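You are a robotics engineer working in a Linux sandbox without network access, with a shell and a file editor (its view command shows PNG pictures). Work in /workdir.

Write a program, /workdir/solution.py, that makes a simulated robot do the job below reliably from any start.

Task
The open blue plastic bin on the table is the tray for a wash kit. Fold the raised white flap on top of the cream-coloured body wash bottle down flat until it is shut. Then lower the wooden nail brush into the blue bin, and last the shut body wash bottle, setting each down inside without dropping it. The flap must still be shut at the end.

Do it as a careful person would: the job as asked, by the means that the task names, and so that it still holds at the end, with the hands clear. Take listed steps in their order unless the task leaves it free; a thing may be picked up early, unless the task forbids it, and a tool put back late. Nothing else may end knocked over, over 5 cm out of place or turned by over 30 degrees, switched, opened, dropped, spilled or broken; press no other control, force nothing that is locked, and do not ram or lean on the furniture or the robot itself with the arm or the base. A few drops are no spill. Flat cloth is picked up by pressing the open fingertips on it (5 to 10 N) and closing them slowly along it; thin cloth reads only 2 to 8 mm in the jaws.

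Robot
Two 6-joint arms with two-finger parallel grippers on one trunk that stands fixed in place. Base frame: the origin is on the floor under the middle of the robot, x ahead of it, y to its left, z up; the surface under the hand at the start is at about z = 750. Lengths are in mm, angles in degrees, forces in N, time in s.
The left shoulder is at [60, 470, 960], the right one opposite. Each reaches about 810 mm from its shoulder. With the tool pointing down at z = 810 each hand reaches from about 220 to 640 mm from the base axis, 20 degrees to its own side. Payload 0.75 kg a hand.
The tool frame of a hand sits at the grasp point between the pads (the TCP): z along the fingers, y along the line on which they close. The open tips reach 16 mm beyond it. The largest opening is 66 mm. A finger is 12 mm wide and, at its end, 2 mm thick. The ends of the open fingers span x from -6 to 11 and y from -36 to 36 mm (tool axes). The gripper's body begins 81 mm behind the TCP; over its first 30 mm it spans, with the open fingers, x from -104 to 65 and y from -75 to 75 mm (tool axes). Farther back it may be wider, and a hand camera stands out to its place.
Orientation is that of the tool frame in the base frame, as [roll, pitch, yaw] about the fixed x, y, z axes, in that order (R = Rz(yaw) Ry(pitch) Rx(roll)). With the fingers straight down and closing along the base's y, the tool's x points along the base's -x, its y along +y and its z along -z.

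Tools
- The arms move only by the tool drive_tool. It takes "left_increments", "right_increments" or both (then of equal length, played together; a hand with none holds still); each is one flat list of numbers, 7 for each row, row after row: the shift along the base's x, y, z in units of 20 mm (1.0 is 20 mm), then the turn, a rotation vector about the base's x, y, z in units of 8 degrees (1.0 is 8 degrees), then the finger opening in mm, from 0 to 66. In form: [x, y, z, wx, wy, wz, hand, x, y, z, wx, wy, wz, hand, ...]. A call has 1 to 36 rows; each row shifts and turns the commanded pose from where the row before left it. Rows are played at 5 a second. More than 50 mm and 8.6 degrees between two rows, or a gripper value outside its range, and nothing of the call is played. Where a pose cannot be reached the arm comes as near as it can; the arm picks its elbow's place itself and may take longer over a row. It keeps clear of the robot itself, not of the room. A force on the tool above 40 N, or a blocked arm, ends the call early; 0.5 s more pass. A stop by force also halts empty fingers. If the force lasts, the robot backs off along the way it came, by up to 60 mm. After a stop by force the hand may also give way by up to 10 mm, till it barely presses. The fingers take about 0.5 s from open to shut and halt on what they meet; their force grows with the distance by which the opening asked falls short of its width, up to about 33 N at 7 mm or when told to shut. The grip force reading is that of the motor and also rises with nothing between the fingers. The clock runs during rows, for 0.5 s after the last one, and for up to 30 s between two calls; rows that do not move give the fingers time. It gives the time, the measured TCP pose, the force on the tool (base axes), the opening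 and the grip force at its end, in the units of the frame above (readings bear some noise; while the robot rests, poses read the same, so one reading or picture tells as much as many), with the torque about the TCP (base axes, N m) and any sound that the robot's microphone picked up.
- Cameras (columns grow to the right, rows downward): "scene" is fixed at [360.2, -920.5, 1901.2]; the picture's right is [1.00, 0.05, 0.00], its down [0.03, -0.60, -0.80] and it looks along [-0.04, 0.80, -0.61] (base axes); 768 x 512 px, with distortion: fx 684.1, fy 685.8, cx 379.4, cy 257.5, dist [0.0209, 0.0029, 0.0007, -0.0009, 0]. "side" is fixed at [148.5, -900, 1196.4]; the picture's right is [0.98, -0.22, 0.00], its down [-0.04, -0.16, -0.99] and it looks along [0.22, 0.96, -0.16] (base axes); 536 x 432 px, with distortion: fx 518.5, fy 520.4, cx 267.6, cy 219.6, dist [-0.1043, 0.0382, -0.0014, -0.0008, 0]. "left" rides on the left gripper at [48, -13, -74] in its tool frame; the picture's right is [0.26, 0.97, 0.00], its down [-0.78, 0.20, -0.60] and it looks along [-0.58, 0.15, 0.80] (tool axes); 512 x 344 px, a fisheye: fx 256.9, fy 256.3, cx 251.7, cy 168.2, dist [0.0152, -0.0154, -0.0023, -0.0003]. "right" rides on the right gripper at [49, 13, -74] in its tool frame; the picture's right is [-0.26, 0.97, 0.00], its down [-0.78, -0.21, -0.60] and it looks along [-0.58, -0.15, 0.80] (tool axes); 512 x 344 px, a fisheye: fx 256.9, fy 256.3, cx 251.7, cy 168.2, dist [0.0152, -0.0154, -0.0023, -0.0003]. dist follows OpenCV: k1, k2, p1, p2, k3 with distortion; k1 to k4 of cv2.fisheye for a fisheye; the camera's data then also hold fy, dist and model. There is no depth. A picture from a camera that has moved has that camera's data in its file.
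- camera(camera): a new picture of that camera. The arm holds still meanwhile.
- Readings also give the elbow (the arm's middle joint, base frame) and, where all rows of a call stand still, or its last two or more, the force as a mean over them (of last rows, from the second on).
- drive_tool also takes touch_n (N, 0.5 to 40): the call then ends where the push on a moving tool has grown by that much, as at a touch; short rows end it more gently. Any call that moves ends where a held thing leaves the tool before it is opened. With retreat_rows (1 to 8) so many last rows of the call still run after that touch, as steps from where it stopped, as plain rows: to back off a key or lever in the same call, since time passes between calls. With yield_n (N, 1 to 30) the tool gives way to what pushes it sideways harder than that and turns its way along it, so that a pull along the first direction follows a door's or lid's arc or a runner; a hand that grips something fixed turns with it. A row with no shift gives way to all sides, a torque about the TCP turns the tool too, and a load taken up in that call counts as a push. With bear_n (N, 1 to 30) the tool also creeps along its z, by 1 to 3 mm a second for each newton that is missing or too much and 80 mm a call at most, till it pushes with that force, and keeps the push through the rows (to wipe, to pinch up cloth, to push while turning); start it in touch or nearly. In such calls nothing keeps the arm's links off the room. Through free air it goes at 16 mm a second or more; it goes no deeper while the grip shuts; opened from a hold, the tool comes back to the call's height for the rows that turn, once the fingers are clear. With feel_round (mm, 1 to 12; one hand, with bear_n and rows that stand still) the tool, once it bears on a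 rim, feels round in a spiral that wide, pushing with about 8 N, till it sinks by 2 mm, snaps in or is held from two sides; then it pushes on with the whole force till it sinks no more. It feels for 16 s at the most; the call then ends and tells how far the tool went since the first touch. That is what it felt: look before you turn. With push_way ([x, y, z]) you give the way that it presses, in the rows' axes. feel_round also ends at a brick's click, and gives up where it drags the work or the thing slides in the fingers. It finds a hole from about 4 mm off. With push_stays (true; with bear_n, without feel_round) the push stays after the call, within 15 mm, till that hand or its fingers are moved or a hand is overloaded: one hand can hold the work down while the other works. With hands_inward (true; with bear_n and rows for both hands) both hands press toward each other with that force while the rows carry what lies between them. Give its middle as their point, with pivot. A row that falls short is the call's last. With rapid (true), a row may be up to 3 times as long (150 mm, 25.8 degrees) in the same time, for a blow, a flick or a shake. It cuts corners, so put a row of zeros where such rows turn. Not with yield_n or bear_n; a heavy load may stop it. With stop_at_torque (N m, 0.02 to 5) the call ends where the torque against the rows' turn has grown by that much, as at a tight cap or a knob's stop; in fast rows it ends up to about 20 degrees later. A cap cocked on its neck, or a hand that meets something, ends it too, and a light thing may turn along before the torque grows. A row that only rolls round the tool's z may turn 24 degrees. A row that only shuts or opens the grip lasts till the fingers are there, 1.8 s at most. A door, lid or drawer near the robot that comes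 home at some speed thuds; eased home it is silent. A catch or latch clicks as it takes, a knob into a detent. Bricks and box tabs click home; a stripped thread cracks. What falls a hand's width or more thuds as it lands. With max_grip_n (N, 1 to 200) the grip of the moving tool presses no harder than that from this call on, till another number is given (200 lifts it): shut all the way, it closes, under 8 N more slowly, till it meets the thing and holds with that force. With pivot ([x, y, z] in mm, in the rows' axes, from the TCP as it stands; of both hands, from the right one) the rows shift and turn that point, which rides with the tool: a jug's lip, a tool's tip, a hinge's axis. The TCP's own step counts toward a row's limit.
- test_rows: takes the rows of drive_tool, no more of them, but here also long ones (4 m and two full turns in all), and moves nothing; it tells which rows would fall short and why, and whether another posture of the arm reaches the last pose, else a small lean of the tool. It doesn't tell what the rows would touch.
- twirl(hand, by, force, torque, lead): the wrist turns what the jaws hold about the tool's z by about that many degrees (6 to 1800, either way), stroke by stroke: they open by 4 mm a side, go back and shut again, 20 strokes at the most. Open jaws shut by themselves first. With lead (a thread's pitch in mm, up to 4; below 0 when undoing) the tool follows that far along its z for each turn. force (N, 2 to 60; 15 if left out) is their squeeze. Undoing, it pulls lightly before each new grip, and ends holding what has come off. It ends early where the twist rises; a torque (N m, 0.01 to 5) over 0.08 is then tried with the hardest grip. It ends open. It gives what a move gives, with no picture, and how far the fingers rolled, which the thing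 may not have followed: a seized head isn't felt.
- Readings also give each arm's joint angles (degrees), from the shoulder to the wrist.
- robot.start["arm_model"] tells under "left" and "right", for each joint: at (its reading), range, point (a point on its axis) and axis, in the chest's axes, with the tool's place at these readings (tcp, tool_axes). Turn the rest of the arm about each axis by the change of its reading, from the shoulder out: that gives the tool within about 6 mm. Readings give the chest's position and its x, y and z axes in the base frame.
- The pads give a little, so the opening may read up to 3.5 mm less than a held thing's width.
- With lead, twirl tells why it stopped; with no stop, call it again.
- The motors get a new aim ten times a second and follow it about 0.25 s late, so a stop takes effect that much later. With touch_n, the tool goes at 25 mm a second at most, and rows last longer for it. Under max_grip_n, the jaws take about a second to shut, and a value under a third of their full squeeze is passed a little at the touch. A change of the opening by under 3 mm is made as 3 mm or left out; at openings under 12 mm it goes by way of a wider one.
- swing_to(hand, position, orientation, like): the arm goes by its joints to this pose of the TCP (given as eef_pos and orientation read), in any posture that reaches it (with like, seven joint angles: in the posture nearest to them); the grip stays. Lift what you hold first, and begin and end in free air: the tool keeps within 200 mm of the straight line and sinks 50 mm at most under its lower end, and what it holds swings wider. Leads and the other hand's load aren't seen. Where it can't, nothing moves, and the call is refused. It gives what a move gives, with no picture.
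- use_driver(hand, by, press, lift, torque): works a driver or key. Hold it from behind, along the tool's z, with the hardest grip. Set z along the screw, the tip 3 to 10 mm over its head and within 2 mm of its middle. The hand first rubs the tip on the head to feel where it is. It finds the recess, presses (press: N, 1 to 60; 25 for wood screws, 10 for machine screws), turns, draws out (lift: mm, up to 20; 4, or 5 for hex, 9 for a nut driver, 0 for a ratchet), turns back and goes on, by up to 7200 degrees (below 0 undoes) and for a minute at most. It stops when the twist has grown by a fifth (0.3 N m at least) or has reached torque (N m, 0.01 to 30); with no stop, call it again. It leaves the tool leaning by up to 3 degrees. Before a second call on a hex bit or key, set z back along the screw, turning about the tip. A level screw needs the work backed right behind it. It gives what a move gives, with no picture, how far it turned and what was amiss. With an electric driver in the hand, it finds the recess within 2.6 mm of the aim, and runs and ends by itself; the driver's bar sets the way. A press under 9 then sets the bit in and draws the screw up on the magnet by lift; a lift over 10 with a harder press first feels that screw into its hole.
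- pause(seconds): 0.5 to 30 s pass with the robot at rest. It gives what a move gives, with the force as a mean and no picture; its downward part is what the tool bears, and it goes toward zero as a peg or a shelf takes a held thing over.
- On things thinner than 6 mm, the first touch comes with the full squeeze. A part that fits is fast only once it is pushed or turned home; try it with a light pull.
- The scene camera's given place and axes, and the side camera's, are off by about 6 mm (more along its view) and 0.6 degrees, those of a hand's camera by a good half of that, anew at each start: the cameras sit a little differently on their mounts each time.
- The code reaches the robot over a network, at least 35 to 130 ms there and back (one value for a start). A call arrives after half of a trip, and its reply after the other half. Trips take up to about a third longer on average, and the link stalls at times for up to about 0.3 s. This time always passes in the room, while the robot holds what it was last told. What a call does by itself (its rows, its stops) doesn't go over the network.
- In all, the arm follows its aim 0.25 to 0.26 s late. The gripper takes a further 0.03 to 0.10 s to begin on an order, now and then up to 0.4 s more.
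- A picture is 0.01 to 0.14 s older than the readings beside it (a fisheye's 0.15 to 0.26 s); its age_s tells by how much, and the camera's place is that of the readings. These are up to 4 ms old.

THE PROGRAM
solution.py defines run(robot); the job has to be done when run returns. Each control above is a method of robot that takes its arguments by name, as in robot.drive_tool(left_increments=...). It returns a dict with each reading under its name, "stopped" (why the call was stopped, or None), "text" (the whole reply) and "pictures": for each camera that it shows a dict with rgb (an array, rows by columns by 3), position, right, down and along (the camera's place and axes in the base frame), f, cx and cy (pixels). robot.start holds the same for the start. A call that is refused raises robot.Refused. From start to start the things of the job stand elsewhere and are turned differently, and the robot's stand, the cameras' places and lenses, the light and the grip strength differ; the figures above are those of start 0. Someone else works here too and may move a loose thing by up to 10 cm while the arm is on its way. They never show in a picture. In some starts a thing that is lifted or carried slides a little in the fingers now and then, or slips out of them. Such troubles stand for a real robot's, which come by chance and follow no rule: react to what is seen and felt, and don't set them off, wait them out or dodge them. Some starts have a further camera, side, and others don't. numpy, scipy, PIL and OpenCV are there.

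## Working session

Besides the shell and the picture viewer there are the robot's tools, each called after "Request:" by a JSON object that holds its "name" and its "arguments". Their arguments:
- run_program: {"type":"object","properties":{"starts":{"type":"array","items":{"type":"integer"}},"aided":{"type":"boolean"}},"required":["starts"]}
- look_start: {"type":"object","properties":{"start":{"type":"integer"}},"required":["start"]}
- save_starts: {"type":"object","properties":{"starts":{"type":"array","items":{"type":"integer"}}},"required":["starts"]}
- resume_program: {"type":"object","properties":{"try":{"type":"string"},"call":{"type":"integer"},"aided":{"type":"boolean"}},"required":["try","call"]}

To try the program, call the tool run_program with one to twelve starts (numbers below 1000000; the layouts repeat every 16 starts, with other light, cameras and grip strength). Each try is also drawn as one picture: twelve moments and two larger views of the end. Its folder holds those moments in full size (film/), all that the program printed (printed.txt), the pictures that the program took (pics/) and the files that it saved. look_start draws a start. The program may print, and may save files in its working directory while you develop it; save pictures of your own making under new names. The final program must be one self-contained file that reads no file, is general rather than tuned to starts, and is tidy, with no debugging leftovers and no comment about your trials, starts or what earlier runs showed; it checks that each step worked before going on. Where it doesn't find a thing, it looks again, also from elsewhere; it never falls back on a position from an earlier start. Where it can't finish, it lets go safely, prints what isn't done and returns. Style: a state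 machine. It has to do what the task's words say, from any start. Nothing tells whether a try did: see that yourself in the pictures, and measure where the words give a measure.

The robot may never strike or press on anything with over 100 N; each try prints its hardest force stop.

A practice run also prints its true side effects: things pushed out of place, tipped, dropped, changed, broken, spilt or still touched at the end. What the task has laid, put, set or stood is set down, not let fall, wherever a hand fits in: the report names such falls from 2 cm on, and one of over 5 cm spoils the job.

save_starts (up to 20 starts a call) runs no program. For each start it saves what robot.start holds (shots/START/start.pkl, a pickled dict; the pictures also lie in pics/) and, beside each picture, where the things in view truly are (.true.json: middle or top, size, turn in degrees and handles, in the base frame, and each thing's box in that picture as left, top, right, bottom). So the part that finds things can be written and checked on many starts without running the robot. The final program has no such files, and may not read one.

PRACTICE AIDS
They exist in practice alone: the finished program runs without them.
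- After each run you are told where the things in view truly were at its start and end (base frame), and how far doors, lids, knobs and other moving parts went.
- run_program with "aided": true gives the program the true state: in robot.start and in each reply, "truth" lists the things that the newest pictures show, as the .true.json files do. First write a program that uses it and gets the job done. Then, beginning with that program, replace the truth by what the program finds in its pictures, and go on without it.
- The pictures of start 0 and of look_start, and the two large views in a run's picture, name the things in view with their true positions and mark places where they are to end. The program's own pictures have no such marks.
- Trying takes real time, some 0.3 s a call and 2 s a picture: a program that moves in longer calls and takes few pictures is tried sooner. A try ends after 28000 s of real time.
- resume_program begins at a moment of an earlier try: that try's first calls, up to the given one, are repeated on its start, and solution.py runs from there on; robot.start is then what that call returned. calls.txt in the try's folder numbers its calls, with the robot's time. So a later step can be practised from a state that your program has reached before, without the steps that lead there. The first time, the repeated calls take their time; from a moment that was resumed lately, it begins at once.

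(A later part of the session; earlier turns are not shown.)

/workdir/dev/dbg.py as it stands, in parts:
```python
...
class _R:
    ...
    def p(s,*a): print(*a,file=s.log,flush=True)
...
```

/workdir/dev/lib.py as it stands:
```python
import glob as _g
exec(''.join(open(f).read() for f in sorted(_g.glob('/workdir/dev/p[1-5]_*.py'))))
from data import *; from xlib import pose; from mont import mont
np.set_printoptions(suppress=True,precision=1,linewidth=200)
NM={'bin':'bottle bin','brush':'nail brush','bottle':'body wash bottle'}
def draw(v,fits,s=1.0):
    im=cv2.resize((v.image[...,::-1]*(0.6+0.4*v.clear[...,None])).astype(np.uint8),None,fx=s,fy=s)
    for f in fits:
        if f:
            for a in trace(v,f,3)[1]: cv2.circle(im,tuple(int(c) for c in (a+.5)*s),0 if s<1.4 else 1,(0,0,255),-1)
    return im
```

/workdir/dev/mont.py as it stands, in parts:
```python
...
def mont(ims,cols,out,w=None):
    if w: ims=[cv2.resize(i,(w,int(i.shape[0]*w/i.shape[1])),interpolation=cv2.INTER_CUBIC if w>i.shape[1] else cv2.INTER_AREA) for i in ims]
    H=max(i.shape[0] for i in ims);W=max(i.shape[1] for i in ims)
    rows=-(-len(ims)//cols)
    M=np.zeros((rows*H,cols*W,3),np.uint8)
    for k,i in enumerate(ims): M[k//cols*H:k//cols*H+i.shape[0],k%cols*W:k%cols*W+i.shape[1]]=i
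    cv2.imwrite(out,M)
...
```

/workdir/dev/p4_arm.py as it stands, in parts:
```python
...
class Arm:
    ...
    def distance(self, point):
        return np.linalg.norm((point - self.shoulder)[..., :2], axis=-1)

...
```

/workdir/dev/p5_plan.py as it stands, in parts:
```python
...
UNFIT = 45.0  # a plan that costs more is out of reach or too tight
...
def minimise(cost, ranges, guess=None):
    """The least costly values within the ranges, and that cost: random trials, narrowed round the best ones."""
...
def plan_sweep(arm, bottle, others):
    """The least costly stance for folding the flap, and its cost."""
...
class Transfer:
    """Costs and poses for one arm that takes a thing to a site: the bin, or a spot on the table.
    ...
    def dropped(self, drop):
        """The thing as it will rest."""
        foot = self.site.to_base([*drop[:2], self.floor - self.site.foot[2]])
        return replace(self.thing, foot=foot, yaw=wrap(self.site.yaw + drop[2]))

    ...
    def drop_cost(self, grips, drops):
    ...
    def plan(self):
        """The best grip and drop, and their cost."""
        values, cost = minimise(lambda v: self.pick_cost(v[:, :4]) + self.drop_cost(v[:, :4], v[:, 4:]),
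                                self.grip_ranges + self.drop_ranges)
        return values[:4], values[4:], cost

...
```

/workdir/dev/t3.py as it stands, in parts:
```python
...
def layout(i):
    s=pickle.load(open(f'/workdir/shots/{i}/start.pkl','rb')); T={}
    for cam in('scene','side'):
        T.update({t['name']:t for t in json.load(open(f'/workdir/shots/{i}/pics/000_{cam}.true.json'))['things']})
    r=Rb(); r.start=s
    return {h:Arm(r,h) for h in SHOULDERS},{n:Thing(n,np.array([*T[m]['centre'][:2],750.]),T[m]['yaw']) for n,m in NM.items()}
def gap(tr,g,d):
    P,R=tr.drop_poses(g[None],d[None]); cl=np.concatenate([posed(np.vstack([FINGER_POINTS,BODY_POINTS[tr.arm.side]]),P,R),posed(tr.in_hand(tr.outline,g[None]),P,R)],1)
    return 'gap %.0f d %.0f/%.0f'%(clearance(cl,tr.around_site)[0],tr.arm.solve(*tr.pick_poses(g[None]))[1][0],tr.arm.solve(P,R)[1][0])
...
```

```bash
cd /workdir/dev; cat mont.py; OMP_NUM_THREADS=1 python3 t3.py 2 9 12 14 15 0 8; python3 - <<'E'
import cv2,numpy as np
from mont import mont
ims=[cv2.imread(f'/workdir/shots/{i}/pics/000_scene.png')[130:512,100:700] for i in (9,25,2,12)]
mont(ims,2,'../pics/m.png',750)
E
```

```text
import sys,cv2,numpy as np
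def mont(ims,cols,out,w=None):
    if w: ims=[cv2.resize(i,(w,int(i.shape[0]*w/i.shape[1])),interpolation=cv2.INTER_CUBIC if w>i.shape[1] else cv2.INTER_AREA) for i in ims]
    H=max(i.shape[0] for i in ims);W=max(i.shape[1] for i in ims)
    rows=-(-len(ims)//cols)
    M=np.zeros((rows*H,cols*W,3),np.uint8)
    for k,i in enumerate(ims): M[k//cols*H:k//cols*H+i.shape[0],k%cols*W:k%cols*W+i.shape[1]]=i
    cv2.imwrite(out,M)
if __name__=='__main__':
    mont([cv2.imread(f) for f in sys.argv[3:]],int(sys.argv[1]),'/workdir/pics/m.png',int(sys.argv[2]) or None)
2 sweep [('left', array([ 1., 40., -7.]), np.float64(10412.9)), ('right', array([ 1., -0.,  0.]), np.float64(0.1))]
   brush left cost 19.8 [75. 13.  3. 27.] [  8. -13.  24. -10.  -9.] gap 12 d 586/585 t 0.7
   bottle left cost 7.0 [123.  54.   0.   0.] [-10.  65. 174.   0.   0.] gap 25 d 580/516 t 0.4
9 sweep [('left', array([0., 0., 0.]), np.float64(0.0)), ('right', array([ 1.,  7., -0.]), np.float64(0.2))]
   ideal left 13.3 [119.   8.  11. -23.] [  8. -21.  31.  28.   9.] gap 11 d 902/586
   bottle left cost 0.9 [ 4. 27.  0.  0.] [-26.  55. -90.   0.   0.] gap 24 d 419/542 t 0.5
12 sweep [('left', array([  1., -40.,  -7.]), np.float64(2926.8)), ('right', array([ 1., -0.,  0.]), np.float64(0.0))]
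   ideal left 20.4 [153.  34.  26.  12.] [-13.  -6.  19.  22.   7.] gap 8 d 879/586
   brush right cost 17.3 [-61.  18.  25.   5.] [ -3. -14. -30. -23.  12.] gap 11 d 559/586 t 0.8
   bottle left cost 2.6 [41. 35.  0.  0.] [ 12.  68. 180.   0.   0.] gap 24 d 561/545 t 0.6
   bottle right cost 2.3 [-39.  28.   0.   0.] [-14.  70.   0.   0.   0.] gap 23 d 552/542 t 0.5
14 sweep [('left', array([ 1., -0.,  0.]), np.float64(0.0)), ('right', array([ 0., 36., 10.]), np.float64(4.4))]
   brush left cost 13.0 [236. -10.  25.  23.] [ 2. -9.  0. -4. 10.] gap 20 d 586/339 t 0.6
   bottle left cost 0.1 [182.   0.   0.   0.] [-1. 56.  0.  0.  0.] gap 26 d 440/310 t 0.5
15 sweep [('left', array([ 1., -0.,  0.]), np.float64(0.0)), ('right', array([  1., -40.,  30.]), np.float64(8875.0))]
   brush left cost 9.3 [194.  -9.  17. -19.] [  1. -37. 175.   1.   9.] gap 20 d 586/515 t 0.6
   bottle left cost 0.0 [180.   0.   0.   0.] [23. 42. 91.  0.  0.] gap 26 d 358/460 t 0.4
0 sweep [('left', array([ 0., -0.,  0.]), np.float64(0.0)), ('right', array([ 0., 40., -7.]), np.float64(2450.7))]
   brush left cost 2.5 [186.   4.  18.   2.] [ -4. -27.   7.   1.   3.] gap 18 d 560/303 t 0.5
   bottle left cost 0.1 [-0.  0.  0.  0.] [ -5.  49. 208.   0.   0.] gap 26 d 448/287 t 0.4
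8 sweep [('left', array([ 0., -0., -0.]), np.float64(0.0)), ('right', array([ 1., 28., -0.]), np.float64(2.2))]
   brush left cost 2.8 [203.   0.  19.   0.] [-3. -1. -1.  1.  5.] gap 19 d 554/349 t 0.4
   bottle left cost 0.1 [1. 0. 0. 0.] [ 11.  64. 180.   0.   0.] gap 26 d 434/377 t 0.3
```

View /workdir/pics/m.png

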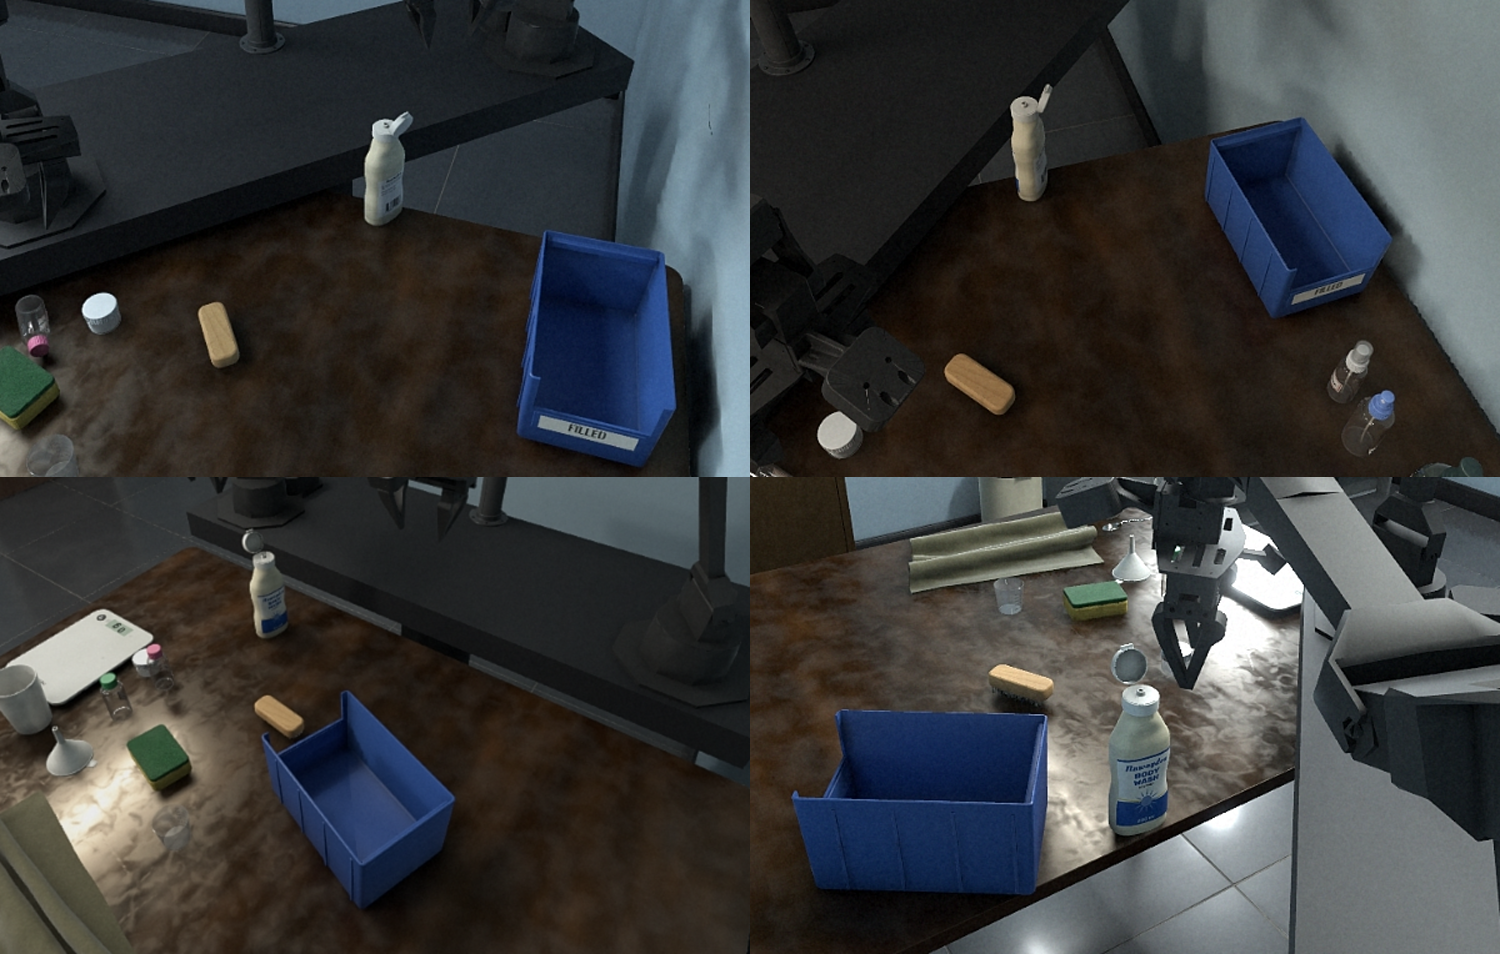

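```bash
cd /workdir/dev; cat > t4.py <<'E'
from t3 import *
for i in sorted(range(60),key=lambda i:(i%16,i)):
    try: arms,th=layout(i)
    except KeyError as e: print(i,'missing',e); continue
    s=f'{i:2d} '+' '.join(f"{n[:3]}({t.foot[0]:.0f},{t.foot[1]:.0f},{t.yaw:.0f})" for n,t in th.items())
    s+=' sw %.0f'%min(plan_sweep(a,th['bottle'],[th['bin']])[1] for a in arms.values())
    for name in('brush','bottle'):
        others=[t for n,t in th.items() if n!=name]
        P=[(*(tr:=Transfer(a,th[name],others,th['bin'])).plan(),tr) for a in arms.values() if a.distance(th['bin'].foot)<820]
        g,d,c,tr=min(P,key=lambda p:p[2])
        s+=f' | {tr.arm.side[0]} {c:.0f}'+(f' {gap(tr,g,d)[:6]}' if c>8 else '')
        if c>UNFIT and name=='brush':
            v,c2,tr=min([(*minimise(lambda v:p[3].drop_cost(v[:,:4],v[:,4:])+(v[:,1]/30)**2+(v[:,2]/24)**2,p[3].grip_ranges+p[3].drop_ranges),p[3]) for p in P],key=lambda p:p[1]); g,d=v[:4],v[4:]; s+=f' ideal {c2:.0f} {gap(tr,g,d)[:6]}'
        th[name]=tr.dropped(d)
    print(s)
E
OMP_NUM_THREADS=1 python3 t4.py
```

```text
 0 bin(318,361,88) bru(583,261,105) bot(297,124,-7) sw 0 | l 3 | l 0
16 bin(318,361,88) bru(583,261,105) bot(297,124,-7) sw 0 | l 3 | l 0
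32 bin(318,361,88) bru(583,261,105) bot(297,124,-7) sw 0 | l 3 | l 0
48 bin(318,361,88) bru(583,261,105) bot(297,124,-7) sw 0 | l 3 | l 0
 1 bin(327,440,154) bru(395,136,131) bot(296,108,-85) sw 0 | l 3 | l 0
17 bin(327,440,154) bru(395,136,131) bot(296,108,-85) sw 0 | l 3 | l 0
33 bin(327,440,154) bru(395,136,131) bot(296,108,-85) sw 0 | l 3 | l 0
49 bin(327,440,154) bru(395,136,131) bot(296,108,-85) sw 0 | l 3 | l 0
 2 bin(575,157,-19) bru(503,-44,-96) bot(320,-220,168) sw 0 | l 20 gap 12 | l 7
18 bin(575,157,-19) bru(503,-44,-96) bot(320,-220,168) sw 0 | l 20 gap 12 | l 7
34 bin(575,157,-19) bru(503,-44,-96) bot(320,-220,168) sw 0 | l 20 gap 12 | l 7
50 bin(575,157,-19) bru(503,-44,-96) bot(320,-220,168) sw 0 | l 20 gap 12 | l 7
 3 bin(462,305,172) bru(520,76,172) bot(378,70,45) sw 0 | l 6 | l 0
19 bin(462,305,172) bru(520,76,172) bot(378,70,45) sw 0 | l 6 | l 0
35 bin(462,305,172) bru(520,76,172) bot(378,70,45) sw 0 | l 6 | l 0
51 bin(462,305,172) bru(520,76,172) bot(378,70,45) sw 0 | l 6 | l 0
 4 bin(573,273,-53) bru(494,77,-70) bot(308,86,159) sw 0 | l 4 | l 0
20 bin(573,273,-53) bru(494,77,-70) bot(308,86,159) sw 0 | l 4 | l 0
36 bin(573,273,-53) bru(494,77,-70) bot(308,86,159) sw 0 | l 4 | l 0
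52 bin(573,273,-53) bru(494,77,-70) bot(308,86,159) sw 0 | l 4 | l 0
 5 bin(549,362,-92) bru(510,203,-148) bot(307,130,40) sw 0 | l 3 | l 0
21 bin(549,362,-92) bru(510,203,-148) bot(307,130,40) sw 0 | l 3 | l 0
37 bin(549,362,-92) bru(510,203,-148) bot(307,130,40) sw 0 | l 3 | l 0
53 bin(549,362,-92) bru(510,203,-148) bot(307,130,40) sw 0 | l 3 | l 0
 6 bin(327,400,-54) bru(392,66,-44) bot(235,217,139) sw 0 | l 2 | l 0
22 bin(327,400,-54) bru(392,66,-44) bot(235,217,139) sw 0 | l 2 | l 0
38 bin(327,400,-54) bru(392,66,-44) bot(235,217,139) sw 0 | l 2 | l 0
54 bin(327,400,-54) bru(392,66,-44) bot(235,217,139) sw 0 | l 2 | l 0
 7 bin(328,359,47) bru(508,26,-23) bot(271,132,103) sw 0 | l 5 | l 0
23 bin(328,359,47) bru(508,26,-23) bot(271,132,103) sw 0 | l 5 | l 0
39 bin(328,359,47) bru(508,26,-23) bot(271,132,103) sw 0 | l 5 | l 0
55 bin(328,359,47) bru(508,26,-23) bot(271,132,103) sw 0 | l 5 | l 0
 8 bin(403,499,-174) bru(353,22,129) bot(274,126,-110) sw 0 | l 3 | l 0
24 bin(403,499,-174) bru(353,22,129) bot(274,126,-110) sw 0 | l 3 | l 0
40 bin(403,499,-174) bru(353,22,129) bot(274,126,-110) sw 0 | l 3 | l 0
56 bin(403,499,-174) bru(353,22,129) bot(274,126,-110) sw 0 | l 3 | l 0
 9 bin(629,111,48) bru(379,-293,-5) bot(254,23,-73) sw 0 | r 6049 gap -5 ideal 13 gap 11 | l 1
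25 bin(629,111,48) bru(379,-293,-5) bot(254,23,-73) sw 0 | r 6049 gap -5 ideal 13 gap 11 | l 1
41 bin(629,111,48) bru(379,-293,-5) bot(254,23,-73) sw 0 | r 6049 gap -5 ideal 13 gap 11 | l 1
57 bin(629,111,48) bru(379,-293,-5) bot(254,23,-73) sw 0 | r 6049 gap -5 ideal 13 gap 11 | l 1
10 bin(368,418,-45) bru(512,137,127) bot(300,105,165) sw 0 | l 2 | l 0
26 bin(368,418,-45) bru(512,137,127) bot(300,105,165) sw 0 | l 2 | l 0
42 bin(368,418,-45) bru(512,137,127) bot(300,105,165) sw 0 | l 2 | l 0
58 bin(368,418,-45) bru(512,137,127) bot(300,105,165) sw 0 | l 2 | l 0
11 bin(418,366,131) bru(601,165,-110) bot(273,68,-43) sw 0 | l 5 | l 0
27 bin(418,366,131) bru(601,165,-110) bot(273,68,-43) sw 0 | l 5 | l 0
43 bin(418,366,131) bru(601,165,-110) bot(273,68,-43) sw 0 | l 5 | l 0
59 bin(418,366,131) bru(601,165,-110) bot(273,68,-43) sw 0 | l 5 | l 0
12 bin(558,-8,100) bru(553,-304,163) bot(349,-89,-144) sw 0 | r 17 gap 11 | r 2
28 bin(558,-8,100) bru(553,-304,163) bot(349,-89,-143) sw 0 | r 17 gap 11 | r 2
44 bin(558,-8,100) bru(553,-304,163) bot(349,-89,-144) sw 0 | r 17 gap 11 | r 2
13 bin(405,305,-31) bru(326,21,-160) bot(225,62,-56) sw 0 | l 3 | l 0
29 bin(405,305,-31) bru(326,21,-160) bot(225,62,-56) sw 0 | l 3 | l 0
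45 bin(405,305,-31) bru(326,21,-160) bot(225,62,-56) sw 0 | l 3 | l 0
14 bin(329,328,103) bru(524,-30,-3) bot(306,141,91) sw 0 | l 13 gap 20 | l 0
30 bin(329,328,103) bru(524,-30,-3) bot(306,141,91) sw 0 | l 13 gap 20 | l 0
46 bin(329,328,103) bru(524,-30,-3) bot(306,141,91) sw 0 | l 13 gap 20 | l 0
15 bin(530,438,83) bru(570,41,-90) bot(293,248,138) sw 0 | l 9 gap 20 | l 0
31 bin(530,438,83) bru(570,41,-90) bot(293,248,138) sw 0 | l 9 gap 20 | l 0
47 bin(530,438,83) bru(570,41,-90) bot(293,248,138) sw 0 | l 9 gap 20 | l 0
```

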